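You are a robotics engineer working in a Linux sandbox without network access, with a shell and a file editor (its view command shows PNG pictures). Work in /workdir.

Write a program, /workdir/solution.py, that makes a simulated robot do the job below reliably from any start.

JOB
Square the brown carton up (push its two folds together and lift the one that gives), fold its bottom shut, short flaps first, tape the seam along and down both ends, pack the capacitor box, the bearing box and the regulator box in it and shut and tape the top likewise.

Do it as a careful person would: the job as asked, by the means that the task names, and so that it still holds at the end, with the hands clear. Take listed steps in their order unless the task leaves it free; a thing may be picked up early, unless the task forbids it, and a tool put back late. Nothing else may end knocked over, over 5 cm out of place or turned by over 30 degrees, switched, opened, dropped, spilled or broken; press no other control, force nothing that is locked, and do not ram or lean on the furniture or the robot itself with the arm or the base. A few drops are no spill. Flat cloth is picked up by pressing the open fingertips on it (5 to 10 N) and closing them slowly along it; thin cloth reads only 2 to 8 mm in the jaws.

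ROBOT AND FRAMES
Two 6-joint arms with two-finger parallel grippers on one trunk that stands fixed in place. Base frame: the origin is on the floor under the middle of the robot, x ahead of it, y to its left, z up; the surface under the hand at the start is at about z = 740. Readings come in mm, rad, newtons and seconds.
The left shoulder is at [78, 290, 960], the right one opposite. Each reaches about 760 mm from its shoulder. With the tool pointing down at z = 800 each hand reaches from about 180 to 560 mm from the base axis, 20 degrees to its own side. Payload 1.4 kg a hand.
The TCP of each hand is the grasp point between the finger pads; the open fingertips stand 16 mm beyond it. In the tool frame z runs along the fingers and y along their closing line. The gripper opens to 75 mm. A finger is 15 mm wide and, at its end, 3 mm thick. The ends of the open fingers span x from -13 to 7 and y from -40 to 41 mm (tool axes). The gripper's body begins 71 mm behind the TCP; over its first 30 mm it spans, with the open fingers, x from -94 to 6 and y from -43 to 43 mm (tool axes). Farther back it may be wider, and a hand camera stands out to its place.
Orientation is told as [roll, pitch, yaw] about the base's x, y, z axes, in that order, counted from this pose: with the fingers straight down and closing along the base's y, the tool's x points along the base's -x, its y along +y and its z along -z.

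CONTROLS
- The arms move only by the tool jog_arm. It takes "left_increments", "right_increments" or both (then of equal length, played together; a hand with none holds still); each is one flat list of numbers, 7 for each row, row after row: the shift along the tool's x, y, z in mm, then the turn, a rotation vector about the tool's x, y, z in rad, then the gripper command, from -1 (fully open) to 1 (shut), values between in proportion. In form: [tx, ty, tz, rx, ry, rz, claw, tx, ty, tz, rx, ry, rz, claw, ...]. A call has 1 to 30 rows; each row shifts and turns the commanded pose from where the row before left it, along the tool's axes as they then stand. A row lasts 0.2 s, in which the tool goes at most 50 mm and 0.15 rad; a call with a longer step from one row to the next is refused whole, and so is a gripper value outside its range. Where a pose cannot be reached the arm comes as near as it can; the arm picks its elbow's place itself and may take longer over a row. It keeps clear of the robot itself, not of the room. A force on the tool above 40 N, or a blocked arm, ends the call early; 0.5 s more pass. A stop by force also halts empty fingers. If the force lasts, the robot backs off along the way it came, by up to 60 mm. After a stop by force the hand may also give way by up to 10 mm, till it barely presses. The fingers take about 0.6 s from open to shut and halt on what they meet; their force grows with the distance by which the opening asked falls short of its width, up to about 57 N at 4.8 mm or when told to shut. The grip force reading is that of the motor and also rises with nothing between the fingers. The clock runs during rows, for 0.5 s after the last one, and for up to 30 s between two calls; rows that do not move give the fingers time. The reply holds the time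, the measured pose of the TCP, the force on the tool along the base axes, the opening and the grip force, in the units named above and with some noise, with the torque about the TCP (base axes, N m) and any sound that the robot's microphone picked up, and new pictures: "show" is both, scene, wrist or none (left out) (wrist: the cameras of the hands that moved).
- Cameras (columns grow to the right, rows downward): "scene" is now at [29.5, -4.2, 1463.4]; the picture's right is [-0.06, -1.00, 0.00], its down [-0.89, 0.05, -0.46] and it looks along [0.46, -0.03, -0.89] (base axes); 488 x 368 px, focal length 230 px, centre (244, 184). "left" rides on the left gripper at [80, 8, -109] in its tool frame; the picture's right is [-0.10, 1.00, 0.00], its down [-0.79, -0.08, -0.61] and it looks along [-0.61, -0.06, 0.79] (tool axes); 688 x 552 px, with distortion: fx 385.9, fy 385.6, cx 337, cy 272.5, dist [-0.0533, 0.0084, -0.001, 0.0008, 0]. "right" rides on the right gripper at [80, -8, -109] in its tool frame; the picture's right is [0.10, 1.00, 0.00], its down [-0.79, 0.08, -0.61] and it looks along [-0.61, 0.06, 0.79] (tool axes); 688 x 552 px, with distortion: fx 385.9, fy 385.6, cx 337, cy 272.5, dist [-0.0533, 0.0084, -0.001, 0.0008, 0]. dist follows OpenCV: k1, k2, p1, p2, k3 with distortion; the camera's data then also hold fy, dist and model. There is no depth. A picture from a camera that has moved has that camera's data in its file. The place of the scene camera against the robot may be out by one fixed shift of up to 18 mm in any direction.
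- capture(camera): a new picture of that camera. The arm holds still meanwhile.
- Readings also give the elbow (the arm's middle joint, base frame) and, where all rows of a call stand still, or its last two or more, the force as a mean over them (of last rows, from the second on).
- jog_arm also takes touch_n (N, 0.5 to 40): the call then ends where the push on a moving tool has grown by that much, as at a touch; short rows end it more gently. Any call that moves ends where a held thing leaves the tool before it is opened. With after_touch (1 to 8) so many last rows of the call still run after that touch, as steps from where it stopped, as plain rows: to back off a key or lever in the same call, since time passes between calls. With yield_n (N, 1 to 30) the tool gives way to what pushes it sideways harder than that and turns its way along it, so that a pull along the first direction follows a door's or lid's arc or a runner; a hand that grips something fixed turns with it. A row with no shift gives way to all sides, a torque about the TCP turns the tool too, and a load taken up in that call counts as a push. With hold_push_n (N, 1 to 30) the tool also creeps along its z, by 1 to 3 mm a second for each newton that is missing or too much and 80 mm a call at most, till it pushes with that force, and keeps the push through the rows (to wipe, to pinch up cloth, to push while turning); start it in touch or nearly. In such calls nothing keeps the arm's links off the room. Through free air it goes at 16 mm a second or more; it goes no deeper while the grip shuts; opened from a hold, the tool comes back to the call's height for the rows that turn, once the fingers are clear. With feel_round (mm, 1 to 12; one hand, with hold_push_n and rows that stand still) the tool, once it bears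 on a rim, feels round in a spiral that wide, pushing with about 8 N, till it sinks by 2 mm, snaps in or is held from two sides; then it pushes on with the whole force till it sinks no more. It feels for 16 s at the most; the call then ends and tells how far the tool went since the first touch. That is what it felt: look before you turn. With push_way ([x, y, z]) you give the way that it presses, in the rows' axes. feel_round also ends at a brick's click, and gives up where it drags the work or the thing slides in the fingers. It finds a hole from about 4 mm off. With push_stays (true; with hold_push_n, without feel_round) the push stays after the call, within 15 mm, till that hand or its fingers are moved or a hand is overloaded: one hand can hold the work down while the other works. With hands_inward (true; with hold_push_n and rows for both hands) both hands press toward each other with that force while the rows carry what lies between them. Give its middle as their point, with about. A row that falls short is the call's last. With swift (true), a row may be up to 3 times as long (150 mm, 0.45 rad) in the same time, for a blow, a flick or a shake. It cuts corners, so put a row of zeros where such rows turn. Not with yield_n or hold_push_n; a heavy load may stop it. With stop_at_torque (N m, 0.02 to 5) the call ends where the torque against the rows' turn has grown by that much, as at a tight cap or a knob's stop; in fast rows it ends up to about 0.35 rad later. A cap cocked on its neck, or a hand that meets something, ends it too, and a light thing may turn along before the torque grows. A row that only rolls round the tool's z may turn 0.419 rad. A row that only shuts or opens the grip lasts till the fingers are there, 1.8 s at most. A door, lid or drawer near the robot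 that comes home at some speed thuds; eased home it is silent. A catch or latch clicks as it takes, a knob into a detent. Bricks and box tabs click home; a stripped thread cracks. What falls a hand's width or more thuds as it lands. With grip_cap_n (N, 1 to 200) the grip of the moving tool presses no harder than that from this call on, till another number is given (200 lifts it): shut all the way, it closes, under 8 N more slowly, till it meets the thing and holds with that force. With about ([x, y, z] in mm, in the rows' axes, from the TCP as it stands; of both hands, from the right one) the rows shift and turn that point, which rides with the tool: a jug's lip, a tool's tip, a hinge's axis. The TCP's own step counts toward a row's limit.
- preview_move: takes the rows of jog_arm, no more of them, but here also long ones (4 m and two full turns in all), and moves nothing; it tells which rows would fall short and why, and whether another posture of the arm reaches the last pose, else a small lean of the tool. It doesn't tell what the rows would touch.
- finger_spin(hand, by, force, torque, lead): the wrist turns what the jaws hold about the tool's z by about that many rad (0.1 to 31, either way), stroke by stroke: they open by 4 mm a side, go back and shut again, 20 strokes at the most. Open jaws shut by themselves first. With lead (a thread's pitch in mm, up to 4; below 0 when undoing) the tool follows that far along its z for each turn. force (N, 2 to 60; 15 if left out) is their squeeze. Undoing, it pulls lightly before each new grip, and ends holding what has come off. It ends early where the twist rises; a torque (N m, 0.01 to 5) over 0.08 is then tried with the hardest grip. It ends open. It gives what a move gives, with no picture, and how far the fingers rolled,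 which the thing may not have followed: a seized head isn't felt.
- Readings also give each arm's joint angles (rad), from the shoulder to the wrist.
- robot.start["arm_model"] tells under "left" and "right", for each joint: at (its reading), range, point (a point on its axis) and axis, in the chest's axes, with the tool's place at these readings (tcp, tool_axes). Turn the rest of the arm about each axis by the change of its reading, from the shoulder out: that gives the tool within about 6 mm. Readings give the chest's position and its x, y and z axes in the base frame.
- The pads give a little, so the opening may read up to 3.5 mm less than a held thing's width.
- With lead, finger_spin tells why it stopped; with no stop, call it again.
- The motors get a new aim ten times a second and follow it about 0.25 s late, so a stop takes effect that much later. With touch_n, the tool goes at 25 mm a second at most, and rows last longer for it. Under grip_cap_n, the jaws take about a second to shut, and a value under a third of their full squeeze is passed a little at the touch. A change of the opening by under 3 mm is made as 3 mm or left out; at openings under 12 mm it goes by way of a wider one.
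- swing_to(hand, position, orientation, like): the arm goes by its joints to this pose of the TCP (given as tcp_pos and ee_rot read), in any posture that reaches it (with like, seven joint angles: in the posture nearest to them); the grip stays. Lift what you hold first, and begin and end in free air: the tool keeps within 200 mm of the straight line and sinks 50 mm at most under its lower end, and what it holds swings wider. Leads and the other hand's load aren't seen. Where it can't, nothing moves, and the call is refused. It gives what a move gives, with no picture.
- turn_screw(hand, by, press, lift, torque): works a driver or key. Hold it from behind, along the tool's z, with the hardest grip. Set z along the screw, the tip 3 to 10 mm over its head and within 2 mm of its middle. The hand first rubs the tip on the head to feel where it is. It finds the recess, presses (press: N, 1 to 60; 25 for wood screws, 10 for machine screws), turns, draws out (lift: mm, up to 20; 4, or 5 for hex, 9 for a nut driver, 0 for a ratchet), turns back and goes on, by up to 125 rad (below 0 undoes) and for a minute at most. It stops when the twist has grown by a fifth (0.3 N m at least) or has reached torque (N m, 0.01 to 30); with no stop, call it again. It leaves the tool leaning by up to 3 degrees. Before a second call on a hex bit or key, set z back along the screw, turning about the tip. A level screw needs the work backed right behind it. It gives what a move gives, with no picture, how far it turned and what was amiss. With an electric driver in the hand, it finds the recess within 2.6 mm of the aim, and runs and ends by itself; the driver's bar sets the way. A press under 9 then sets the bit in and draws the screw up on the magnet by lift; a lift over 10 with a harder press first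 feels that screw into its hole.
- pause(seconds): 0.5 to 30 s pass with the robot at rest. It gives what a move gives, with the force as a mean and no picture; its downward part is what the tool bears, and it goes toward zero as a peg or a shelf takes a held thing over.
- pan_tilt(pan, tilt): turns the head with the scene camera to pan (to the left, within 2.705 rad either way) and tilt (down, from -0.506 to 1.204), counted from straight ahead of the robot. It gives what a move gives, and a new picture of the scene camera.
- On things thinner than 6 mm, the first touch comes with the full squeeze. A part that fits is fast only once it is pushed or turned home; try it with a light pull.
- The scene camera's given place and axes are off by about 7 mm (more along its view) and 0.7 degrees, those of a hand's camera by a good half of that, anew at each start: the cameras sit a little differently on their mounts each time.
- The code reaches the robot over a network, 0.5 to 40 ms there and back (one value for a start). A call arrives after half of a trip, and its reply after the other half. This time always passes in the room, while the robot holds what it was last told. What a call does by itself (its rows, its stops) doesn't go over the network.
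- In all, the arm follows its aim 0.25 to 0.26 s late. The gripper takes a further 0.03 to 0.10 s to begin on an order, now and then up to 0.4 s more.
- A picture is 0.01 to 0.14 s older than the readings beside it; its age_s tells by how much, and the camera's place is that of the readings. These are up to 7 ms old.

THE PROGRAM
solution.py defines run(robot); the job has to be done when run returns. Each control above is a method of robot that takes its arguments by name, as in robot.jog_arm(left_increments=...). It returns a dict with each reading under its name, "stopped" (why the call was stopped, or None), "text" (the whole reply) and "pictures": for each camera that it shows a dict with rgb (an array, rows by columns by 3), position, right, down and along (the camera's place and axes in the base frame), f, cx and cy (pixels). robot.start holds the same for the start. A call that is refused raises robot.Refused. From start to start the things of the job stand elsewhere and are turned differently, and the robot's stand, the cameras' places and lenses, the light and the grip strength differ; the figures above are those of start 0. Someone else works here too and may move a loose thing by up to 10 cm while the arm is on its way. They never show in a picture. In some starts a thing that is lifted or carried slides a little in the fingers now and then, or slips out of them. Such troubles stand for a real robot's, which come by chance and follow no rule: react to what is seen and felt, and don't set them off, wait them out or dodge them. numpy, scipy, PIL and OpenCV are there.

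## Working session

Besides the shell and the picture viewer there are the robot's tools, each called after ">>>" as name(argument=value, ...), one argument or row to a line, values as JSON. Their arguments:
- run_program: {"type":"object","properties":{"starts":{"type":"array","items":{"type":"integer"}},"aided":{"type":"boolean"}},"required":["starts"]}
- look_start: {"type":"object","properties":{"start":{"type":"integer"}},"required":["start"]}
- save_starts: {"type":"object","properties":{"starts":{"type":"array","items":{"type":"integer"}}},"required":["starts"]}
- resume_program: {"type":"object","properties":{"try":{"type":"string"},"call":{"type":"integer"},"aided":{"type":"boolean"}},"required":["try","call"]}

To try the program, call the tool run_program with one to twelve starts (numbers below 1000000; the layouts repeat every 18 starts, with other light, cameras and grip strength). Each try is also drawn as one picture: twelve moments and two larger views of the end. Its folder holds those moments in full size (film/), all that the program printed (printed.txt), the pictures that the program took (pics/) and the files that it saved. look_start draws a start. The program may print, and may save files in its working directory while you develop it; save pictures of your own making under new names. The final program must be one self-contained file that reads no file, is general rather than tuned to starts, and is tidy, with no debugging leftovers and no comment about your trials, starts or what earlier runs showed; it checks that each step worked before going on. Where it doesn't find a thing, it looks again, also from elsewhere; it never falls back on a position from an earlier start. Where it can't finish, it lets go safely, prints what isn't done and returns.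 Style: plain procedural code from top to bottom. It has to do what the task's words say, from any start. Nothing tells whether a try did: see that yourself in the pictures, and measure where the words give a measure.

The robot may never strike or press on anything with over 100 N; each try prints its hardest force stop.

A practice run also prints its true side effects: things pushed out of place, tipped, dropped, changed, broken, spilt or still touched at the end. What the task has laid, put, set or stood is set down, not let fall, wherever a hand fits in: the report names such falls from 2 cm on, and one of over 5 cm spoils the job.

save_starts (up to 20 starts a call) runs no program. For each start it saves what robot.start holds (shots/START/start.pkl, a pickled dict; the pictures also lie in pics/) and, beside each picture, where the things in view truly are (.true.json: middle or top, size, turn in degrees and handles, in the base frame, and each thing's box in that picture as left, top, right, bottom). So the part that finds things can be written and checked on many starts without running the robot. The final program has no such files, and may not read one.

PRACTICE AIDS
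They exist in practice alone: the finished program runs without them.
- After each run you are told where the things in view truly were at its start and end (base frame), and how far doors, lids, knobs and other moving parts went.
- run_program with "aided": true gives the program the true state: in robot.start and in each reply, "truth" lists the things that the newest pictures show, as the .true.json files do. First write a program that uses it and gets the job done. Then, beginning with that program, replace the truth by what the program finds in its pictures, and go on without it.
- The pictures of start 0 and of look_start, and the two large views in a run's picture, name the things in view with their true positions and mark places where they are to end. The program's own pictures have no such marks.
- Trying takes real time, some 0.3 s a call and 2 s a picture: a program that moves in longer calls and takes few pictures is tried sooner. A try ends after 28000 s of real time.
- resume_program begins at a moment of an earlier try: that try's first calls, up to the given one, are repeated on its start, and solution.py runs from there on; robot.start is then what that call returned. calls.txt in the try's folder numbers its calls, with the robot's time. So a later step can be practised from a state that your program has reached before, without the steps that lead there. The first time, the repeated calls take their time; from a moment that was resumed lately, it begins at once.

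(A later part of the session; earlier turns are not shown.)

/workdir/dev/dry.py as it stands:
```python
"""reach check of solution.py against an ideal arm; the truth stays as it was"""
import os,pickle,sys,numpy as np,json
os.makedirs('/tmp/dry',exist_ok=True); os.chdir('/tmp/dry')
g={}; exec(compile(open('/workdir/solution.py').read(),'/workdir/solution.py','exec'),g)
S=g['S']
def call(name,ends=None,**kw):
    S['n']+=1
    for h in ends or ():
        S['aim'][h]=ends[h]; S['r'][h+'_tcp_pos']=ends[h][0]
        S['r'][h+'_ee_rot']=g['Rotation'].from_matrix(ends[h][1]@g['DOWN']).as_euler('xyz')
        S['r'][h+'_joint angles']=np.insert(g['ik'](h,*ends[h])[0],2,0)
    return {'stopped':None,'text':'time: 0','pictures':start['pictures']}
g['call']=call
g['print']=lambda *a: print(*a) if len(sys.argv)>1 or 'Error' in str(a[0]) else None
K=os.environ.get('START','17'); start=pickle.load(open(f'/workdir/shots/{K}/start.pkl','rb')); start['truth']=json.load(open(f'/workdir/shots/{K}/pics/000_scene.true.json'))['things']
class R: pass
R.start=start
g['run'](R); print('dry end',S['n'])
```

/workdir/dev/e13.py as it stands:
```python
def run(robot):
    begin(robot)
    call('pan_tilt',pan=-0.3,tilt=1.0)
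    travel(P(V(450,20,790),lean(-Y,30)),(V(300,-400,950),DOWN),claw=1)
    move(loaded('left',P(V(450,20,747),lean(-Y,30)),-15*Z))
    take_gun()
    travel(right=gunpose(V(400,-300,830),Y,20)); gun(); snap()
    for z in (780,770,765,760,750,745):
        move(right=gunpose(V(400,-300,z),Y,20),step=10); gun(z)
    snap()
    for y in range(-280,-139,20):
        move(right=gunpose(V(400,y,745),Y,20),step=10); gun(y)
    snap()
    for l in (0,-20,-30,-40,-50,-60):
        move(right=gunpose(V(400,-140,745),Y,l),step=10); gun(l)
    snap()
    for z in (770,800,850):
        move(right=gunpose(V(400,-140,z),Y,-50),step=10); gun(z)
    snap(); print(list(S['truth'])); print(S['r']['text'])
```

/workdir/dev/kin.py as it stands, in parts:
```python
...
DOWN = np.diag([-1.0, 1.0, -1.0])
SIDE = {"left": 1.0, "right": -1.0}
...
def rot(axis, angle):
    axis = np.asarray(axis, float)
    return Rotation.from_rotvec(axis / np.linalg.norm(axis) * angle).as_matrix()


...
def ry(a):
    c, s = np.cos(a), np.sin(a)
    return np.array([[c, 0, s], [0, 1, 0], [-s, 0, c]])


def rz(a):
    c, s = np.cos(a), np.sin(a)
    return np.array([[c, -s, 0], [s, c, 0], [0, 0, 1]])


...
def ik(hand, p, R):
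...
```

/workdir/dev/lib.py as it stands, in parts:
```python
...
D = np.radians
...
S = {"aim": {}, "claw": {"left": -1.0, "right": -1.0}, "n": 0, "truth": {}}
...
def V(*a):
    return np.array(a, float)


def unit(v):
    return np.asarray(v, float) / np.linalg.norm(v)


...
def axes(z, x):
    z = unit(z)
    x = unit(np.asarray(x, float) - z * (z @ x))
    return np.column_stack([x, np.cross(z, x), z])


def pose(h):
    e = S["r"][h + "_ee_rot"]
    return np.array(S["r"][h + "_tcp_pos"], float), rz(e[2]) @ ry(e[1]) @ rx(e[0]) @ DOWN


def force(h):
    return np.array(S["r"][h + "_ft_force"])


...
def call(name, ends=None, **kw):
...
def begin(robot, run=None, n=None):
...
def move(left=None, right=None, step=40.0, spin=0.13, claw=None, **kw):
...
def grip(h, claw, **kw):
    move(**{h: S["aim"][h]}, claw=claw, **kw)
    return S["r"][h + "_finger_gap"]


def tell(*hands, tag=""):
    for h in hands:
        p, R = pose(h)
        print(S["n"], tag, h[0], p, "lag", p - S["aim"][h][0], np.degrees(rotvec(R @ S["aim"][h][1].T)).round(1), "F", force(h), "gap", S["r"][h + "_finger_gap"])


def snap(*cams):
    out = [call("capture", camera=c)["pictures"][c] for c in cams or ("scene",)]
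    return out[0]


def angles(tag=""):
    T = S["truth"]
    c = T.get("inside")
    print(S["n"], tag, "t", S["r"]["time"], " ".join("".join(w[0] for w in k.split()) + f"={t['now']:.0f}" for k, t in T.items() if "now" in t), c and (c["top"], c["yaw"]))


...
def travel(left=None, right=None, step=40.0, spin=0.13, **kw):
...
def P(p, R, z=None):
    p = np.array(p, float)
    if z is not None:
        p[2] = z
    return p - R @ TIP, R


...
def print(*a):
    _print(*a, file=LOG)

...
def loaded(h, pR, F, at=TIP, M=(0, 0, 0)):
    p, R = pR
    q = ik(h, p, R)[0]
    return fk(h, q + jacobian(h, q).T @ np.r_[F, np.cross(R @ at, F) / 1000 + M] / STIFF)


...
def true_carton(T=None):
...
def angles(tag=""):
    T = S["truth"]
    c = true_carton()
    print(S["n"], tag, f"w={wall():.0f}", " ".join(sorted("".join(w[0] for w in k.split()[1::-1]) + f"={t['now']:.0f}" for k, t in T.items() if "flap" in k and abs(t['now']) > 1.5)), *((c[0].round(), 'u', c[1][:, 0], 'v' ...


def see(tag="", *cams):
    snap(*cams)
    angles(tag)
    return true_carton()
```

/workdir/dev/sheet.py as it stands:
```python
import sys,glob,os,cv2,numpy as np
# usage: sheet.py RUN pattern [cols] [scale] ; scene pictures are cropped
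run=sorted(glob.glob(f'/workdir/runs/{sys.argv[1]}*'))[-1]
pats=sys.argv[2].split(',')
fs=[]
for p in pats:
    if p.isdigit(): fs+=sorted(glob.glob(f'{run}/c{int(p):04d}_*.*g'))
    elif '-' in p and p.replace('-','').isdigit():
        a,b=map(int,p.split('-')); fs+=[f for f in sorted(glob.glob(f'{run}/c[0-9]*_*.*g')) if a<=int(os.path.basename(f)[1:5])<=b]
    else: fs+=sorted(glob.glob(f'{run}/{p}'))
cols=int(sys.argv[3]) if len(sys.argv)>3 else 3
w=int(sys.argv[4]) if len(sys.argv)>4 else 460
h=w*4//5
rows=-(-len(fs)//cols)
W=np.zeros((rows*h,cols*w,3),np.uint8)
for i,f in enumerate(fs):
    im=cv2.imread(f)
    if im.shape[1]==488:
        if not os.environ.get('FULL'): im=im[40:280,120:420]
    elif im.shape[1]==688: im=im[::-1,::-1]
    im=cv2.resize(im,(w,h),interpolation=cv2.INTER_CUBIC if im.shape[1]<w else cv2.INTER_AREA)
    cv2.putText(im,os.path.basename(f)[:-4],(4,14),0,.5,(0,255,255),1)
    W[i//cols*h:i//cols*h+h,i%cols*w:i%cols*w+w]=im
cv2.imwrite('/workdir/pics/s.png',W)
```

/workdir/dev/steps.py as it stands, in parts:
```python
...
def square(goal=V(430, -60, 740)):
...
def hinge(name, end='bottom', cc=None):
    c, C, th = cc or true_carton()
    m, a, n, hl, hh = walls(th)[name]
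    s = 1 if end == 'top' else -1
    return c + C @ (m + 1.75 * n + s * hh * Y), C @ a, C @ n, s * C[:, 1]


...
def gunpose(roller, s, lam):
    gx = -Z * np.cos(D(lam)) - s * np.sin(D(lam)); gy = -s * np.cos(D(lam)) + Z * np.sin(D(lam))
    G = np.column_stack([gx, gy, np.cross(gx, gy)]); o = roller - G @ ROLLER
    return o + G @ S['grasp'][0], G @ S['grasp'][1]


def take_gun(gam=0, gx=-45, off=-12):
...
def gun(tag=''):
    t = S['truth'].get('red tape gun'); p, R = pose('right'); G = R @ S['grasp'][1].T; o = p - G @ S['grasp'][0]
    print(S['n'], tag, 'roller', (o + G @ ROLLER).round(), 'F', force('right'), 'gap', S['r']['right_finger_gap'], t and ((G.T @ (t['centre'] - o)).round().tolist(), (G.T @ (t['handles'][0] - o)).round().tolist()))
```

```bash
cd /workdir/dev && sed -i 's/off=-12/off=18/' steps.py && START=16 ./mk steps.py e13.py
```

```text
Traceback (most recent call last):
  File "/workdir/solution.py", line 279, in run
    f(robot)
    ~^^^^^^^
  File "/workdir/solution.py", line 426, in run
    move(right=gunpose(V(400,-300,z),Y,20),step=10); gun(z)
    ~~~~^^^^^^^^^^^^^^^^^^^^^^^^^^^^^^^^^^^^^^^^^^^
  File "/workdir/solution.py", line 182, in move
    raise RuntimeError(f"reach {h} {m[0]} {ik(h, *m)}")
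RuntimeError: reach right [ 408.   -267.69  936.71] (array([ 0.25,  0.12,  3.01, -1.56,  1.83, -0.35]), np.float64(-0.02242137822670487))

dry end 14
```

```bash
cd /workdir/dev && sed -i 's/take_gun()/take_gun(15)/; s/V(400,/V(415,/g' e13.py && START=16 ./mk steps.py e13.py
```

```text
Traceback (most recent call last):
  File "/workdir/solution.py", line 279, in run
    f(robot)
    ~^^^^^^^
  File "/workdir/solution.py", line 432, in run
    move(right=gunpose(V(415,-140,745),Y,l),step=10); gun(l)
    ~~~~^^^^^^^^^^^^^^^^^^^^^^^^^^^^^^^^^^^^^^^^^^^^
  File "/workdir/solution.py", line 182, in move
    raise RuntimeError(f"reach {h} {m[0]} {ik(h, *m)}")
RuntimeError: reach right [ 423.   -285.54  866.33] (array([-0.19,  0.44,  2.89, -1.54,  1.22,  0.64]), np.float64(-0.008403832985639292))

dry end 29
```

```bash
cd /workdir/dev && sed -i 's/take_gun(15)/take_gun(20)/; s/V(415,/V(460,/g; s/V(450,20/V(400,20/g' e13.py && START=16 ./mk steps.py e13.py
```

```text
Traceback (most recent call last):
  File "/workdir/solution.py", line 279, in run
    f(robot)
    ~^^^^^^^
  File "/workdir/solution.py", line 432, in run
    move(right=gunpose(V(460,-140,745),Y,l),step=10); gun(l)
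    ~~~~^^^^^^^^^^^^^^^^^^^^^^^^^^^^^^^^^^^^^^^^^^^^
  File "/workdir/solution.py", line 182, in move
    raise RuntimeError(f"reach {h} {m[0]} {ik(h, *m)}")
RuntimeError: reach right [ 468.   -318.26  809.24] (array([-0.37,  0.89,  2.54, -1.64,  0.91,  0.94]), np.float64(-0.1012453501405004))

dry end 31
```

```bash
cd /workdir/dev && sed -i 's/(0,-20,-30,-40,-50,-60)/(0,-20,-30,-40,-46)/; s/Y,-50)/Y,-46)/' e13.py && START=16 ./mk steps.py e13.py
```

```text
dry end 36
```

>>> run_program(
  starts=[16],
  aided=true,
)

```text
start 16: the program ran to its end; ended at 46 s after 36 calls; force stops 0; side effects: spares left is still touched; pk gun is still touched; picture: runs/030_start16/film.png
truly, at the start (base frame, mm): brown carton middle [375.0, -67.0, 742.0], turned -87.0 degrees; capacitor box middle [365.0, 196.0, 758.0], turned -130.0 degrees; brown carton inside top [330.0, -69.0, 818.0], turned -87.0 degrees; bearing box middle [471.0, 190.0, 754.0], turned 100.0 degrees; regulator box middle [423.0, 92.0, 762.0], turned 172.0 degrees; brown carton front bottom flap middle [286.0, -72.0, 742.0], turned to 0.0 degrees (shut 90.0, open 0.0); brown carton left bottom flap middle [288.0, -36.0, 748.0], turned to 0.0 degrees (shut 90.0, open 0.0); brown carton back bottom flap middle [293.0, -221.0, 751.0], turned to 0.0 degrees (shut 90.0, open 0.0); brown carton left wall middle [373.0, -32.0, 748.0], turned to 2.0 degrees (shut 90.0, open 0.0); brown carton back wall middle [382.0, -217.0, 751.0], turned to 178.0 degrees (shut 90.0, open 0.0); brown carton front top flap middle [463.0, -63.0, 742.0], turned to 0.0 degrees (shut 90.0, open 0.0); brown carton left top flap middle [458.0, -28.0, 748.0], turned to 0.0 degrees (shut 90.0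, open 0.0); brown carton back top flap middle [471.0, -213.0, 751.0], turned to 0.0 degrees (shut 90.0, open 0.0); red tape gun middle [374.0, -470.0, 769.0], turned 10.0 degrees
truly, at the end (base frame, mm): brown carton middle [374.0, -74.0, 742.0], turned -87.0 degrees; capacitor box middle [365.0, 196.0, 758.0], turned -130.0 degrees; brown carton inside top [330.0, -76.0, 818.0], turned -87.0 degrees; bearing box middle [471.0, 190.0, 754.0], turned 100.0 degrees; regulator box middle [424.0, 87.0, 762.0], turned 171.0 degrees; brown carton left wall middle [373.0, -39.0, 748.0], turned to 2.0 degrees (shut 90.0, open 0.0); red tape gun middle [446.0, -274.0, 880.0], turned 93.0 degrees; brown carton left top flap middle [458.0, -34.0, 748.0], turned to 0.0 degrees (shut 90.0, open 0.0); brown carton left bottom flap middle [288.0, -43.0, 748.0], turned to 0.0 degrees (shut 90.0, open 0.0); brown carton front top flap middle [463.0, -69.0, 742.0], turned to 0.0 degrees (shut 90.0, open 0.0); brown carton front bottom flap middle [286.0, -78.0, 742.0], turned to 0.0 degrees (shut 90.0, open 0.0); brown carton back top flap middle [470.0, -219.0, 751.0], turned to 0.5 degrees (shut 90.0, open 0.0); brown carton back wall middle [382.0, -223.0, 751.0], turned to 178.0 degrees (shut 90.0, open 0.0); brown carton back bottom flap middle [293.0, -228.0, 751.0], turned to 0.0 degrees (shut 90.0, open 0.0); carton leaflet middle [748.0, -53.0, 873.0], turned -87.0 degrees
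truly, parts that move: brown carton front bottom flap turns from 90 (shut) to 0 (open) degrees: 0 at the start, 0 to 0 on the way, 0 at the end; brown carton left bottom flap turns from 90 (shut) to 0 (open) degrees: 0 at the start, 0 to 0 on the way, 0 at the end; brown carton back bottom flap turns from 90 (shut) to 0 (open) degrees: 0 at the start, 0 to 0 on the way, 0 at the end; brown carton left wall turns from 90 (shut) to 0 (open) degrees: 2 at the start, 2 to 2 on the way, 2 at the end; brown carton back wall turns from 90 (shut) to 0 (open) degrees: 178 at the start, 178 to 178 on the way, 178 at the end; brown carton front top flap turns from 90 (shut) to 0 (open) degrees: 0 at the start, 0 to 0 on the way, 0 at the end; brown carton left top flap turns from 90 (shut) to 0 (open) degrees: 0 at the start, 0 to 0 on the way, 0 at the end; brown carton back top flap turns from 90 (shut) to 0 (open) degrees: 0 at the start, 0 to 0.6 on the way, 0.5 at the end
```

```bash
cd /workdir && ./l ; python3 dev/sheet.py 030 2-100 3 460
```

```text
/workdir/runs/030_start16
5  r [ 334.7 -495.9  766.6] lag [ 2.06 -1.34  5.6 ] [-0.4 -0.   0.3] F [-1.1  1.4  3.2] gap 74.9
6  r [ 337.4 -496.2  767.5] lag [ 4.76 -1.64  6.5 ] [-0.3 -0.7  0. ] F [-0.5 -0.3  4.9] gap 21.8
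{'name': 'red tape gun', 'centre': [371.0, -459.0, 770.0], 'size': [307.0, 125.0, 58.0], 'yaw': 29.0, 'tilt': 2, 'foot_top_z': [739.0, 801.0], 'handles': [[298.0, -519.0, 770.0]]}
8  r [ 322.8 -492.6  893.3] lag [ -9.84   1.96 -17.7 ] [-0.1  4.1  0. ] F [ 1.  -0.1 -5.9] gap 21.8
[-0.18, 0.18, 0.0] {'name': 'red tape gun', 'centre': [356.0, -455.0, 891.0], 'size': [307.0, 125.0, 58.0], 'yaw': 29.0, 'tilt': 4, 'foot_top_z': [850.0, 932.0], 'handles': [[283.0, -516.0, 897.0]]}
9  roller [ 429. -297.  800.] F [ 2.7  0.  -2.5] gap 21.8 ([2.0, 3.0, -7.0], [-91.0, -17.0, -2.0])
11 780 roller [ 440. -295.  765.] F [-0.8  0.2 -1. ] gap 21.8 ([1.0, 3.0, -7.0], [-93.0, -16.0, -2.0])
12 770 roller [ 451. -296.  764.] F [0.5 0.5 2. ] gap 21.8 ([0.0, 3.0, -7.0], [-93.0, -15.0, -1.0])
13 765 roller [ 457. -297.  764.] F [-0.4  1.   2.8] gap 21.8 ([-0.0, 3.0, -7.0], [-94.0, -16.0, -1.0])
14 760 roller [ 463. -297.  763.] F [0.3 0.  1.8] gap 21.8 ([-1.0, 3.0, -7.0], [-94.0, -16.0, -1.0])
15 750 roller [ 472. -297.  763.] F [-0.3 -0.3  3.5] gap 21.8 ([-1.0, 3.0, -7.0], [-95.0, -16.0, -1.0])
16 745 roller [ 477. -296.  762.] F [-0.2  0.2  4.4] gap 21.8 ([-1.0, 3.0, -8.0], [-95.0, -15.0, -2.0])
18 -280 roller [ 477. -285.  762.] F [-2.6 -1.1  3.1] gap 21.8 ([-1.0, 5.0, -7.0], [-93.0, -14.0, -2.0])
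19 -260 roller [ 478. -265.  762.] F [-1.2 -1.2  2.1] gap 21.8 ([-1.0, 4.0, -8.0], [-93.0, -14.0, -2.0])
20 -240 roller [ 478. -244.  762.] F [-1.3 -2.2  3.9] gap 21.8 ([-1.0, 5.0, -8.0], [-94.0, -14.0, -3.0])
21 -220 roller [ 477. -222.  763.] F [-2.4 -2.9  2.6] gap 21.8 ([-0.0, 5.0, -8.0], [-93.0, -14.0, -2.0])
22 -200 roller [ 477. -201.  763.] F [-1.4 -3.   3.4] gap 21.8 ([-0.0, 4.0, -8.0], [-93.0, -14.0, -3.0])
23 -180 roller [ 476. -181.  763.] F [-3.3 -2.5  3.7] gap 21.8 ([0.0, 4.0, -7.0], [-93.0, -14.0, -2.0])
24 -160 roller [ 477. -161.  763.] F [-1.6 -3.   3. ] gap 21.8 ([0.0, 5.0, -8.0], [-93.0, -14.0, -3.0])
25 -140 roller [ 475. -140.  764.] F [-1.3 -2.   2.9] gap 21.8 ([1.0, 4.0, -8.0], [-93.0, -14.0, -4.0])
27 0 roller [ 482. -131.  764.] F [0.7 0.6 1.6] gap 21.8 ([-1.0, 0.0, -7.0], [-95.0, -18.0, -2.0])
28 -20 roller [ 475. -129.  765.] F [0.  1.1 1.4] gap 21.8 ([-1.0, -2.0, -7.0], [-94.0, -21.0, -1.0])
29 -30 roller [ 473. -132.  765.] F [-0.9  0.3  0.1] gap 21.8 ([-0.0, -3.0, -7.0], [-94.0, -22.0, -1.0])
30 -40 roller [ 471. -133.  766.] F [-0.3  1.4  5.1] gap 21.8 ([0.0, -5.0, -6.0], [-93.0, -24.0, -1.0])
31 -46 roller [ 472. -134.  778.] F [-3.7 -0.2  9.8] gap 21.8 ([-0.0, -5.0, -5.0], [-93.0, -25.0, -2.0])
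33 770 roller [ 465. -139.  777.] F [ 2.2  0.  -2.6] gap 21.8 ([1.0, -3.0, -5.0], [-92.0, -22.0, -2.0])
34 800 roller [ 443. -139.  779.] F [ 1.5  0.7 -5.7] gap 21.8 ([2.0, -2.0, -4.0], [-91.0, -21.0, -1.0])
35 850 roller [ 436. -139.  820.] F [ 0.3  0.6 -6.1] gap 21.8 ([2.0, -1.0, -4.0], [-91.0, -20.0, -1.0])
['brown carton', 'capacitor box', 'inside', 'bearing box', 'regulator box', 'left wall', 'red tape gun', 'left top flap', 'left bottom flap', 'front top flap', 'front bottom flap', 'back top flap', 'back wall', 'back bottom flap', 'carton leaflet']
taken
```

View /workdir/pics/s.png

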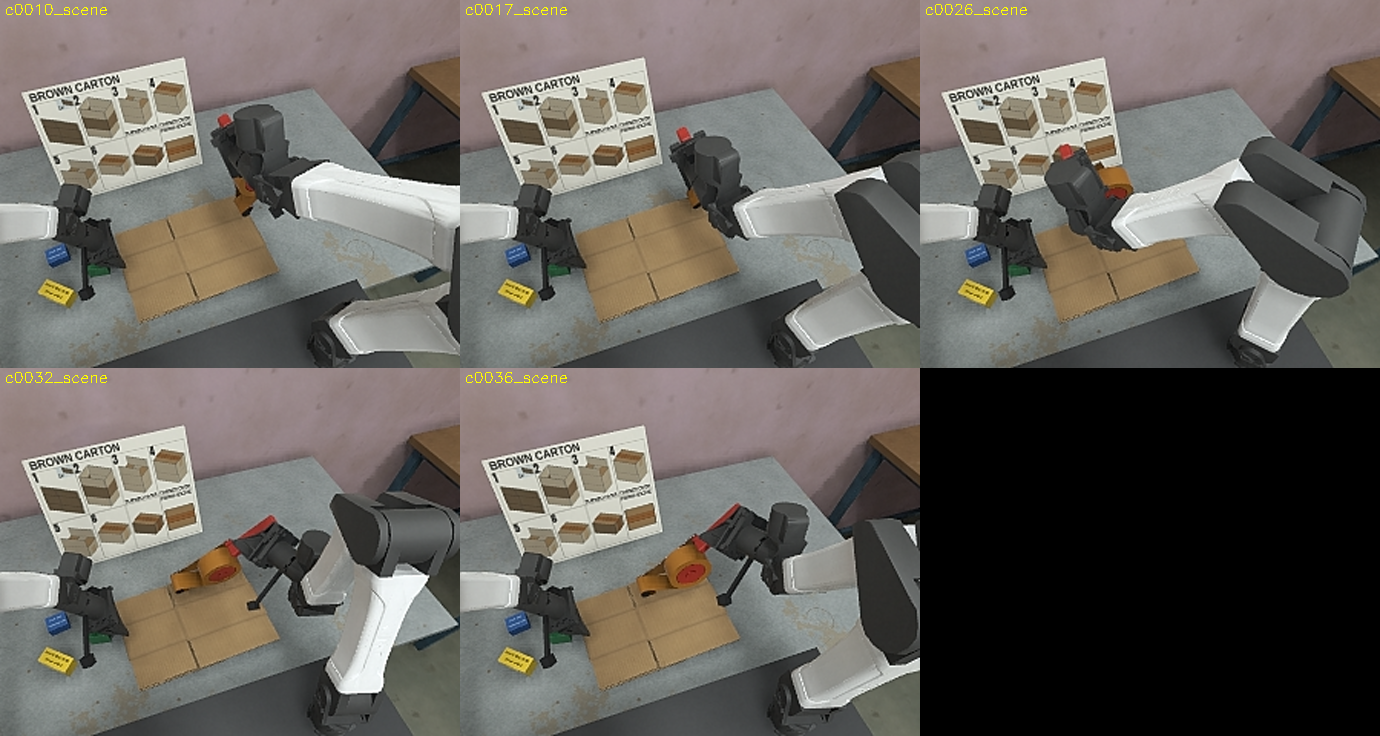

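```bash
cd /workdir/dev
cat > e14.py <<'E'
def crease(hand,name,cc):
    h,a,n,up=hinge(name,cc=cc); R=axes(-Z+.2*a,-a); h=h-35*a
    travel(**{hand:P(h-15*n+55*Z,R)},claw=-.6)
    move(**{hand:P(h-18*n+10*Z,R)},step=15); angles('above')
    move(**{hand:loaded(hand,P(h-15*n-28*Z,R),-4*Z)},step=10); angles('down'); tell(hand)
    for gap in (45,30,20,12):
        move(**{hand:loaded(hand,P(h-(gap/2-5)*n*.8-28*Z,R),-2*Z)},step=10,claw=1-gap/37.5,grip_cap_n=25); angles(gap); tell(hand); print(S['r'][hand+'_finger_force'])
    snap()
    return h,n,R
def run(robot):
    begin(robot,'029_start17',96)
    h,n,R=crease('right','right',true_carton())
    move(right=P(h-20*n-28*Z,R),claw=-.6); angles('open'); move(right=P(h-20*n+50*Z,R)); see('out')
E
./mk steps.py e14.py
```

```text
dry end 107
```

>>> resume_program(
  try="029_start17",
  call=96,
  aided=true,
)

```text
start 17: the program ran to its end; ended at 138 s after 11 calls; force stops 0; side effects: spares front bottom is still touched; picture: runs/031_start17/film.png
truly, at the start (base frame, mm): brown carton middle [290.0, -25.0, 742.0], turned -90.0 degrees; capacitor box middle [392.0, 158.0, 758.0], turned -68.0 degrees; brown carton inside top [245.0, -25.0, 818.0], turned -90.0 degrees; bearing box middle [414.0, 297.0, 754.0], turned 44.0 degrees; regulator box middle [501.0, 176.0, 762.0], turned 169.0 degrees; brown carton left wall middle [290.0, 10.0, 748.0], turned to 2.0 degrees (shut 90.0, open 0.0); brown carton front bottom flap middle [201.0, -25.0, 742.0], turned to 0.0 degrees (shut 90.0, open 0.0); brown carton left bottom flap middle [205.0, 10.0, 748.0], turned to 0.0 degrees (shut 90.0, open 0.0); brown carton back wall middle [290.0, -175.0, 751.0], turned to 178.0 degrees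 (shut 90.0, open 0.0); brown carton back bottom flap middle [201.0, -175.0, 751.0], turned to 0.0 degrees (shut 90.0, open 0.0); brown carton left top flap middle [375.0, 10.0, 748.0], turned to 0.0 degrees (shut 90.0, open 0.0); brown carton front top flap middle [379.0, -25.0, 742.0], turned to 0.0 degrees (shut 90.0, open 0.0); brown carton back top flap middle [379.0, -175.0, 751.0], turned to 0.0 degrees (shut 90.0, open 0.0); carton leaflet middle [669.0, -100.0, 873.0], turned -90.0 degrees; red tape gun middle [304.0, -466.0, 769.0], turned 10.0 degrees
truly, at the end (base frame, mm): brown carton middle [299.0, -47.0, 867.0], turned -92.0 degrees; capacitor box middle [390.0, 161.0, 758.0], turned -72.0 degrees; brown carton inside top [376.0, -49.0, 912.0], turned -92.0 degrees; bearing box middle [414.0, 297.0, 754.0], turned 44.0 degrees; regulator box middle [501.0, 176.0, 762.0], turned 169.0 degrees; brown carton front bottom flap middle [301.0, -47.0, 956.0], turned to 1.9 degrees (shut 90.0, open 0.0); brown carton right bottom flap middle [375.0, -137.0, 889.0], turned to 132.7 degrees (shut 90.0, open 0.0); brown carton left bottom flap middle [379.0, 59.0, 951.0], turned to -0.0 degrees (shut 90.0, open 0.0); brown carton right wall middle [373.0, -166.0, 868.0], turned to 86.5 degrees (shut 90.0, open 0.0); brown carton left wall middle [379.0, 58.0, 866.0], turned to 86.5 degrees (shut 90.0, open 0.0); brown carton back bottom flap middle [453.0, -60.0, 956.0], turned to -0.6 degrees (shut 90.0, open 0.0); brown carton back wall middle [452.0, -60.0, 867.0], turned to 93.5 degrees (shut 90.0, open 0.0); brown carton front top flap middle [300.0, -48.0, 778.0], turned to 0.6 degrees (shut 90.0, open 0.0); brown carton right top flap middle [373.0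, -166.0, 783.0], turned to -0.0 degrees (shut 90.0, open 0.0); brown carton back top flap middle [452.0, -61.0, 778.0], turned to 0.5 degrees (shut 90.0, open 0.0); carton leaflet middle [669.0, -100.0, 873.0], turned -90.0 degrees
truly, parts that move: brown carton left wall turns from 90 (shut) to 0 (open) degrees: 2 at the start, 2 to 86.5 on the way, 86.5 at the end; brown carton front bottom flap turns from 90 (shut) to 0 (open) degrees: 0 at the start, 0 to 1.9 on the way, 1.9 at the end; brown carton left bottom flap turns from 90 (shut) to 0 (open) degrees: 0 at the start, 0 to 0 on the way, -0 at the end; brown carton back wall turns from 90 (shut) to 0 (open) degrees: 178 at the start, 88 to 178 on the way, 93.5 at the end; brown carton back bottom flap turns from 90 (shut) to 0 (open) degrees: 0 at the start, -0.6 to 0 on the way, -0.6 at the end; brown carton left top flap turns from 90 (shut) to 0 (open) degrees: 0 at the start, 0 to 0 on the way, 0 at the end; brown carton front top flap turns from 90 (shut) to 0 (open) degrees: 0 at the start, 0 to 1.1 on the way, 0.6 at the end; brown carton back top flap turns from 90 (shut) to 0 (open) degrees: 0 at the start, 0 to 1.4 on the way, 0.5 at the end
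```

```bash
cd /workdir && ./l ; python3 dev/sheet.py 031 2-200 3 460
```

```text
/workdir/runs/031_start17
98 above w=87 bf=2 br=108 [374. -56. 868.] u [-0.04 -1.    0.02] v [-0.   -0.02 -1.  ]
99 down w=87 bf=2 br=121 [374. -56. 868.] u [-0.04 -1.    0.01] v [-0.   -0.01 -1.  ]
99  r [ 331.6 -150.1  905.6] lag [4.28 1.82 8.42] [ 1.  -1.4  0.2] F [ 0.4 -0.3  2. ] gap 59.5
100 45 w=87 bf=2 br=123 [374. -56. 868.] u [-0.04 -1.    0.01] v [-0.   -0.01 -1.  ]
100  r [ 332.2 -146.5  905.2] lag [2.62 5.01 4.41] [ 1.6 -0.7  0.2] F [-0.9  0.  -0.2] gap 45.1
0.5
101 30 w=87 bf=2 br=136 [375. -55. 868.] u [-0.03 -1.    0.01] v [-0.   -0.01 -1.  ]
101  r [ 333.2 -152.9  903.9] lag [4.19 4.54 2.95] [ 1.  -0.8  0.3] F [-0.9  0.4  0. ] gap 30.1
1.7
102 20 w=87 bf=2 br=150 [376. -54. 868.] u [-0.03 -1.    0.01] v [-0.   -0.01 -1.  ]
102  r [ 333.4 -157.2  903.4] lag [4.77 4.2  2.35] [ 1.  -0.9  0.1] F [-0.7  0.6 -0.4] gap 19.9
3.9
  ## 103 ['stopped in row 1 (right hand): the held thing left the tool; the commanded pose is now the measured one']
103 12 w=86 bf=2 br=164 [376. -55. 868.] u [-0.03 -1.    0.01] v [-0.   -0.01 -1.  ]
103  r [ 333.  -160.5  903.1] lag [0. 0. 0.] [0. 0. 0.] F [ 0.2  0.5 -0.3] gap 11.2
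3.9
105 open w=86 bf=2 br=135 [376. -54. 867.] u [-0.03 -1.    0.01] v [-0.   -0.01 -1.  ]
107 out w=86 bf=2 br=133 [376. -54. 867.] u [-0.03 -1.    0.01] v [-0.   -0.01 -1.  ]
```

View /workdir/pics/s.png

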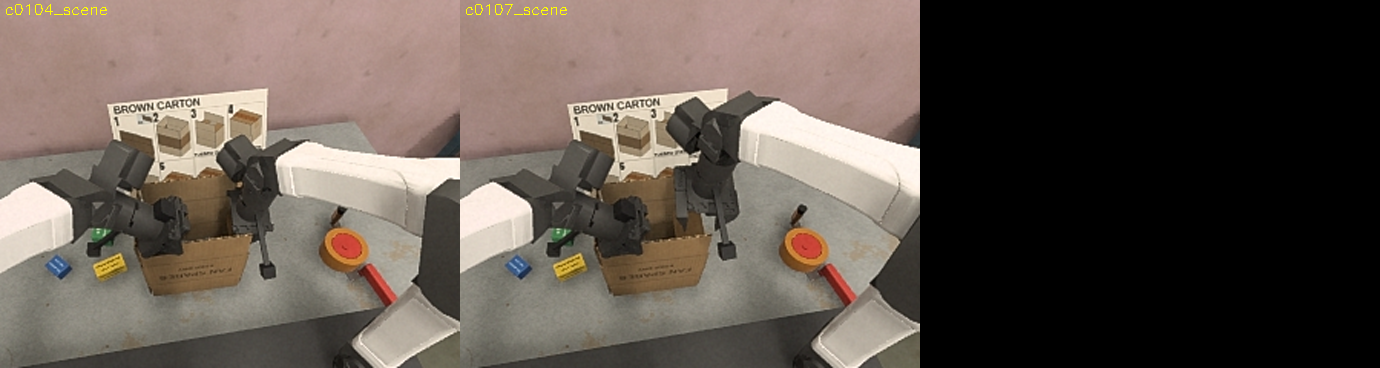

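```bash
cd /workdir/dev && cat > e14.py <<'E'
def crease(hand,name,cc,gaps=(30,11)):
    h,a,n,up=hinge(name,cc=cc); R=axes(-Z+.2*a,-a); h=h-35*a
    travel(**{hand:P(h-15*n+65*Z,R)},claw=-.6)
    move(**{hand:P(h-18*n+10*Z,R)},step=15); angles('above')
    move(**{hand:loaded(hand,P(h-15*n-28*Z,R),-4*Z)},step=10); angles('down')
    for gap in gaps:
        move(**{hand:loaded(hand,P(h-(gap/2-5)*n*.8-28*Z,R),-2*Z)},step=10,claw=1-gap/37.5,grip_cap_n=25); angles(gap); print(S['r'][hand+'_finger_force'])
    return h,n,R
def run(robot):
    begin(robot,'031_start17',107)
    for i in range(3): call('pause',seconds=10); angles()
    cc=true_carton()
    hr,nr,RR=crease('right','right',cc)
    move(right=loaded('right',pose('right'),-5*Z))
    grip('left',-1); p,R=S['aim']['left']; move([(p+60*Z,R),(p+60*Z+120*Y,R)]); angles('let go')
    def pt(al,t,F,s=0,r=62):
        h,a,n,up=hinge('left')
        nn=n*np.cos(D(al))+Z*np.sin(D(al))
        return loaded('left',P(h+s*a+r*(Z*np.cos(D(al))-n*np.sin(D(al)))+5*nn,axes(-Z*np.cos(D(t))-Y*np.sin(D(t))+X*.25,-X)),-F*nn)
    move(pt(-30,40,0),claw=1)
    for w in ((0,40,1),(20,40,3),(40,35,3),(70,25,3),(100,15,3),(60,15,0)):
        move(pt(*w),step=10); angles(w)
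    hl,nl,RL=crease('left','left',true_carton(),(30,11,8)); grip('right',1-8/37.5); see('creased')
    move(P(hl-20*nl-28*Z,RL),P(hr-20*nr-28*Z,RR),claw=-.6); angles('open'); move(P(hl-20*nl+50*Z,RL),P(hr-20*nr+50*Z,RR)); see('out')
    for i in range(3): call('pause',seconds=10); angles()
E
./mk steps.py e14.py
```

```text
dry end 139
```

>>> resume_program(
  try="031_start17",
  call=107,
  aided=true,
)

```text
start 17: the program ran to its end; ended at 235 s after 32 calls; force stops 0; side effects: none; picture: runs/032_start17/film.png
truly, at the start (base frame, mm): brown carton middle [290.0, -25.0, 742.0], turned -90.0 degrees; capacitor box middle [392.0, 158.0, 758.0], turned -68.0 degrees; brown carton inside top [245.0, -25.0, 818.0], turned -90.0 degrees; bearing box middle [414.0, 297.0, 754.0], turned 44.0 degrees; regulator box middle [501.0, 176.0, 762.0], turned 169.0 degrees; brown carton left wall middle [290.0, 10.0, 748.0], turned to 2.0 degrees (shut 90.0, open 0.0); brown carton front bottom flap middle [201.0, -25.0, 742.0], turned to 0.0 degrees (shut 90.0, open 0.0); brown carton left bottom flap middle [205.0, 10.0, 748.0], turned to 0.0 degrees (shut 90.0, open 0.0); brown carton back wall middle [290.0, -175.0, 751.0], turned to 178.0 degrees (shut 90.0, open 0.0); brown carton back bottom flap middle [201.0, -175.0, 751.0], turned to 0.0 degrees (shut 90.0, open 0.0); brown carton left top flap middle [375.0, 10.0, 748.0], turned to 0.0 degrees (shut 90.0, open 0.0); brown carton front top flap middle [379.0, -25.0, 742.0], turned to 0.0 degrees (shut 90.0, open 0.0); brown carton back top flap middle [379.0, -175.0, 751.0], turned to 0.0 degrees (shut 90.0, open 0.0); carton leaflet middle [669.0, -100.0, 873.0], turned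 -90.0 degrees; red tape gun middle [304.0, -466.0, 769.0], turned 10.0 degrees
truly, at the end (base frame, mm): brown carton middle [274.0, -60.0, 866.0], turned -85.0 degrees; capacitor box middle [390.0, 161.0, 758.0], turned -72.0 degrees; brown carton inside top [350.0, -53.0, 911.0], turned -85.0 degrees; bearing box middle [414.0, 297.0, 754.0], turned 44.0 degrees; regulator box middle [501.0, 176.0, 762.0], turned 169.0 degrees; brown carton right bottom flap middle [359.0, -134.0, 897.0], turned to 114.7 degrees (shut 90.0, open 0.0); brown carton left bottom flap middle [342.0, 20.0, 898.0], turned to 114.2 degrees (shut 90.0, open 0.0); brown carton front bottom flap middle [273.0, -60.0, 955.0], turned to -1.4 degrees (shut 90.0, open 0.0); brown carton left wall middle [341.0, 55.0, 866.0], turned to 87.2 degrees (shut 90.0, open 0.0); brown carton right wall middle [360.0, -168.0, 866.0], turned to 87.2 degrees (shut 90.0, open 0.0); brown carton back bottom flap middle [428.0, -54.0, 955.0], turned to -0.6 degrees (shut 90.0, open 0.0); brown carton back wall middle [427.0, -54.0, 866.0], turned to 92.8 degrees (shut 90.0, open 0.0); brown carton right top flap middle [360.0, -168.0, 782.0], turned to -0.0 degrees (shut 90.0, open 0.0); brown carton front top flap middle [274.0, -60.0, 778.0], turned to 0.6 degrees (shut 90.0, open 0.0); brown carton back top flap middle [427.0, -54.0, 778.0], turned to 0.8 degrees (shut 90.0, open 0.0); carton leaflet middle [669.0, -100.0, 873.0], turned -90.0 degrees
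truly, parts that move: brown carton left wall turns from 90 (shut) to 0 (open) degrees: 2 at the start, 2 to 87.3 on the way, 87.2 at the end; brown carton front bottom flap turns from 90 (shut) to 0 (open) degrees: 0 at the start, -14.9 to 1.9 on the way, -1.4 at the end; brown carton left bottom flap turns from 90 (shut) to 0 (open) degrees: 0 at the start, 0 to 172 on the way, 114.2 at the end; brown carton back wall turns from 90 (shut) to 0 (open) degrees: 178 at the start, 92.7 to 178 on the way, 92.8 at the end; brown carton back bottom flap turns from 90 (shut) to 0 (open) degrees: 0 at the start, -0.6 to 0 on the way, -0.6 at the end; brown carton left top flap turns from 90 (shut) to 0 (open) degrees: 0 at the start, -1.3 to 0 on the way, -1.3 at the end; brown carton front top flap turns from 90 (shut) to 0 (open) degrees: 0 at the start, 0 to 1.5 on the way, 0.6 at the end; brown carton back top flap turns from 90 (shut) to 0 (open) degrees: 0 at the start, 0 to 1.2 on the way, 0.8 at the end
```

```bash
cd /workdir && ./l ; python3 dev/sheet.py 032 2-200 3 460
```

```text
/workdir/runs/032_start17
108  w=86 bf=2 br=132 [376. -54. 867.] u [-0.03 -1.    0.01] v [-0.   -0.01 -1.  ]
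109  w=87 bf=2 br=132 [376. -54. 867.] u [-0.03 -1.    0.01] v [-0.   -0.01 -1.  ]
110  w=87 bf=2 br=131 [376. -54. 867.] u [-0.03 -1.    0.01] v [-0.   -0.01 -1.  ]
112 above w=87 bf=2 br=131 [376. -54. 867.] u [-0.03 -1.    0.01] v [-0.   -0.01 -1.  ]
113 down w=87 bf=2 br=130 [376. -54. 867.] u [-0.03 -1.    0.01] v [-0.   -0.01 -1.  ]
114 30 w=87 bf=2 br=134 [376. -55. 868.] u [-0.03 -1.    0.01] v [-0.   -0.01 -1.  ]
1.3
115 11 w=86 bf=2 br=150 [376. -56. 868.] u [-0.03 -1.    0.01] v [-0.   -0.01 -1.  ]
2.5
118 let go w=84 br=167 [373. -56. 866.] u [-0.01 -1.   -0.  ] v [-0.  0. -1.]
120 (0, 40, 1) w=84 br=167 [373. -56. 866.] u [-0.01 -1.   -0.  ] v [-0.  0. -1.]
121 (20, 40, 3) w=78 bl=10 br=168 [361. -60. 867.] u [ 0.08 -1.   -0.01] v [ 0.    0.01 -1.  ]
122 (40, 35, 3) w=78 bf=-2 bl=22 br=168 [356. -69. 866.] u [ 0.1  -0.99 -0.  ] v [-0.  0. -1.]
123 (70, 25, 3) w=78 bf=-10 bl=46 br=168 [355. -69. 866.] u [ 0.1  -0.99 -0.  ] v [-0.  0. -1.]
124 (100, 15, 3) w=79 bf=-15 bl=58 br=168 [355. -70. 866.] u [ 0.1  -0.99 -0.  ] v [-0.  0. -1.]
  ## 125 ['stopped in row 6 (right hand): the held thing left the tool; the commanded pose is now the measured one']
125 (60, 15, 0) w=84 bf=-4 bl=53 br=171 [352. -65. 867.] u [ 0.1  -0.99  0.  ] v [ 0. -0. -1.]
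127 above w=81 bf=-9 bl=55 br=170 [349. -67. 866.] u [ 0.12 -0.99 -0.  ] v [-0.  0. -1.]
128 down w=87 bl=124 br=172 [348. -62. 866.] u [ 0.11 -0.99 -0.  ] v [-0.  0. -1.]
  ## 129 ['stopped in row 1 (right hand): the held thing left the tool; the commanded pose is now the measured one']
129 30 w=86 bl=136 br=171 [349. -61. 866.] u [ 0.1 -1.  -0. ] v [-0.  0. -1.]
5.4
  ## 130 ['stopped in row 3 (left hand): the held thing left the tool; the commanded pose is now the measured one']
130 11 w=83 bl=160 br=170 [348. -63. 866.] u [ 0.1  -0.99 -0.  ] v [-0.  0. -1.]
4.7
  ## 131 ['stopped in row 2 (left hand): the held thing left the tool; the commanded pose is now the measured one']
131 8 w=83 bl=172 br=170 [348. -63. 866.] u [ 0.11 -0.99  0.  ] v [-0. -0. -1.]
14.3
  ## 132 ['stopped in row 1 (right hand): the held thing left the tool; the commanded pose is now the measured one']
133 creased w=79 bl=170 br=172 [348. -63. 866.] u [ 0.11 -0.99 -0.  ] v [-0.  0. -1.]
134 open w=87 bl=125 br=124 [351. -58. 866.] u [ 0.09 -1.   -0.  ] v [-0.  0. -1.]
136 out w=87 bl=114 br=115 [351. -57. 866.] u [ 0.09 -1.   -0.  ] v [-0.  0. -1.]
137  w=87 bl=114 br=115 [351. -57. 866.] u [ 0.09 -1.   -0.  ] v [-0.  0. -1.]
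138  w=87 bl=114 br=115 [351. -57. 866.] u [ 0.09 -1.   -0.  ] v [-0.  0. -1.]
139  w=87 bl=114 br=115 [351. -57. 866.] u [ 0.09 -1.   -0.  ] v [-0.  0. -1.]
```

```bash
cd /workdir/dev
cat >> steps.py <<'E'


def within(hand, point, R, need=0.15):
    out = np.cross(unit((point - V(60, 300 * SIDE[hand], 0)) * V(1, 1, 0)), Z)
    for a in sorted(range(-60, 61, 2), key=abs):
        pR = P(point, rot(out, D(a)) @ R)
        if ik(hand, *pR)[1] > need:
            return pR
    raise RuntimeError(f'reach {hand} {point}')


def gunaim(roller, s, lam, F=(0, 0, 0)):
    p, R = gunpose(roller, s, lam); G = R @ S['grasp'][1].T
    M = np.cross(G @ (V(10, -10, -3) - S['grasp'][0]), 5.5 * Z) / 1000 + np.cross(roller - p, F) / 1000
    return loaded('right', (p, R), 5.5 * Z + F, V(0, 0, 0), M)
E
cat > e15.py <<'E'
def run(robot):
    begin(robot,'032_start17',139)
    c,C,th=true_carton()
    h,a,n,up=hinge('front'); RL=axes(-Z*np.cos(D(45))+a*np.sin(D(45)),-a)
    g=h-30*a+52*Z
    move(*[(S['aim'][k][0]+60*Z,ry(-.2)@S['aim'][k][1]) for k in SIDE],claw=-1)
    travel((g+65*Z,RL),(V(300,-330,1020),ry(-.5)@DOWN))
    move((g,RL)); grip('left',1,grip_cap_n=200)
    Q=rz(D(-55)-np.arctan2(a[1],a[0])); move((V(420,-80,c[2]+2)+Q@(g-c),Q@RL),step=15); angles('moved')
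    grip('left',-1); move((S['aim']['left'][0]+65*Z,Q@RL))
    cc=true_carton(); u=cc[1][:,0]
    def pt(hand,al,F,r=62,s=0):
        h,a,n,up=hinge('back' if hand=='left' else 'front',cc=cc)
        nn=n*np.cos(D(al))+Z*np.sin(D(al)); t=np.interp(al,[0,90],[1,0])
        R=axes(-Z+1.0*u-.5*t*n,-u) if hand=='left' else axes(-Z-n*(.5+.3*t)-.4*u,n)
        return loaded(hand,within(hand,h+s*a+r*(Z*np.cos(D(al))-n*np.sin(D(al)))+5*nn,R),-F*nn)
    move(pt('left',-15,0,r=100,s=-12),pt('right',-15,0,r=100,s=12),claw=1)
    for al,F in ((-20,0),(0,1),(20,4),(40,5),(60,5),(80,5),(90,5)):
        move(pt('left',al,F,s=-12),pt('right',al,F,s=12+max(0,al-40)*.4),step=10); angles(al); print('   ',force('left'),force('right'))
    snap()
    top=cc[0]+52*Z
    move(loaded('left',within('left',top-12*u+3*Z,axes(-Z+u,-u)),-3*Z),claw=-.6,step=5)
    move(loaded('left',within('left',top-12*u,axes(-Z+u,-u)),-10*Z),step=10); angles('both')
    p,R=S['aim']['right']; move(right=(p+80*Z+50*u,R)); travel(right=(V(300,-400,950),DOWN)); see('held')
    take_gun(20)
    travel(right=gunaim(top+200*u+20*Z,-u,-10)); gun(); see()
E
./mk steps.py e15.py
```

```text
Traceback (most recent call last):
  File "/workdir/solution.py", line 279, in run
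    f(robot)
    ~^^^^^^^
  File "/workdir/solution.py", line 457, in run
    take_gun(20)
    ~~~~~~~~^^^^
  File "/workdir/solution.py", line 406, in take_gun
    t = S['truth']['red tape gun']; G = rz(D(t['yaw'])); o = V(*t['centre'])
        ~~~~~~~~~~^^^^^^^^^^^^^^^^
KeyError: 'red tape gun'

dry end 160
```

```bash
cd /workdir/dev && python3 - <<'E'
s=open('dry.py').read()
s=s.replace("    S['n']+=1\n","    S['n']+=1\n    for t in start['truth']:\n        if 'gun' in t['name']: S['truth'].setdefault(t['name'],t)\n")
open('dry.py','w').write(s)
E
./mk steps.py e15.py
```

```text
dry end 167
```

>>> resume_program(
  try="032_start17",
  call=139,
  aided=true,
)

```text
start 17: the program ran to its end; ended at 282 s after 28 calls; force stops 0; side effects: pk gun is still touched; spares back bottom is still touched; picture: runs/033_start17/film.png
truly, at the start (base frame, mm): brown carton middle [290.0, -25.0, 742.0], turned -90.0 degrees; capacitor box middle [392.0, 158.0, 758.0], turned -68.0 degrees; brown carton inside top [245.0, -25.0, 818.0], turned -90.0 degrees; bearing box middle [414.0, 297.0, 754.0], turned 44.0 degrees; regulator box middle [501.0, 176.0, 762.0], turned 169.0 degrees; brown carton left wall middle [290.0, 10.0, 748.0], turned to 2.0 degrees (shut 90.0, open 0.0); brown carton front bottom flap middle [201.0, -25.0, 742.0], turned to 0.0 degrees (shut 90.0, open 0.0); brown carton left bottom flap middle [205.0, 10.0, 748.0], turned to 0.0 degrees (shut 90.0, open 0.0); brown carton back wall middle [290.0, -175.0, 751.0], turned to 178.0 degrees (shut 90.0, open 0.0); brown carton back bottom flap middle [201.0, -175.0, 751.0], turned to 0.0 degrees (shut 90.0, open 0.0); brown carton left top flap middle [375.0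, 10.0, 748.0], turned to 0.0 degrees (shut 90.0, open 0.0); brown carton front top flap middle [379.0, -25.0, 742.0], turned to 0.0 degrees (shut 90.0, open 0.0); brown carton back top flap middle [379.0, -175.0, 751.0], turned to 0.0 degrees (shut 90.0, open 0.0); carton leaflet middle [669.0, -100.0, 873.0], turned -90.0 degrees; red tape gun middle [304.0, -466.0, 769.0], turned 10.0 degrees
truly, at the end (base frame, mm): brown carton middle [388.0, -233.0, 866.0], turned -6.0 degrees; capacitor box middle [390.0, 161.0, 758.0], turned -72.0 degrees; brown carton inside top [396.0, -157.0, 911.0], turned -6.0 degrees; bearing box middle [414.0, 297.0, 754.0], turned 44.0 degrees; regulator box middle [501.0, 176.0, 762.0], turned 169.0 degrees; brown carton back wall middle [411.0, -81.0, 866.0], turned to 92.6 degrees (shut 90.0, open 0.0); red tape gun middle [575.0, -310.0, 1073.0], turned 82.0 degrees; brown carton back top flap middle [411.0, -81.0, 778.0], turned to -0.4 degrees (shut 90.0, open 0.0); brown carton back bottom flap middle [409.0, -94.0, 953.0], turned to 19.7 degrees (shut 90.0, open 0.0); brown carton left bottom flap middle [325.0, -151.0, 909.0], turned to 95.7 degrees (shut 90.0, open 0.0); brown carton left wall middle [288.0, -145.0, 866.0], turned to 87.4 degrees (shut 90.0, open 0.0); brown carton right bottom flap middle [474.0, -163.0, 904.0], turned to 104.1 degrees (shut 90.0, open 0.0); brown carton left top flap middle [287.0, -145.0, 782.0], turned to -1.3 degrees (shut 90.0, open 0.0); brown carton right top flap middle [510.0, -169.0, 782.0], turned to -0.0 degrees (shut 90.0, open 0.0); brown carton front bottom flap middle [389.0, -224.0, 954.0], turned to 13.7 degrees (shut 90.0, open 0.0); brown carton front top flap middle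 [388.0, -232.0, 778.0], turned to 1.1 degrees (shut 90.0, open 0.0)
truly, parts that move: brown carton left wall turns from 90 (shut) to 0 (open) degrees: 2 at the start, 2 to 87.4 on the way, 87.4 at the end; brown carton front bottom flap turns from 90 (shut) to 0 (open) degrees: 0 at the start, -14.9 to 32.1 on the way, 13.7 at the end; brown carton left bottom flap turns from 90 (shut) to 0 (open) degrees: 0 at the start, 0 to 172 on the way, 95.7 at the end; brown carton back wall turns from 90 (shut) to 0 (open) degrees: 178 at the start, 92.6 to 178 on the way, 92.6 at the end; brown carton back bottom flap turns from 90 (shut) to 0 (open) degrees: 0 at the start, -0.6 to 41.4 on the way, 19.7 at the end; brown carton left top flap turns from 90 (shut) to 0 (open) degrees: 0 at the start, -1.3 to 0 on the way, -1.3 at the end; brown carton front top flap turns from 90 (shut) to 0 (open) degrees: 0 at the start, -5.5 to 2.8 on the way, 1.1 at the end; brown carton back top flap turns from 90 (shut) to 0 (open) degrees: 0 at the start, -6.9 to 7.2 on the way, -0.4 at the end
```

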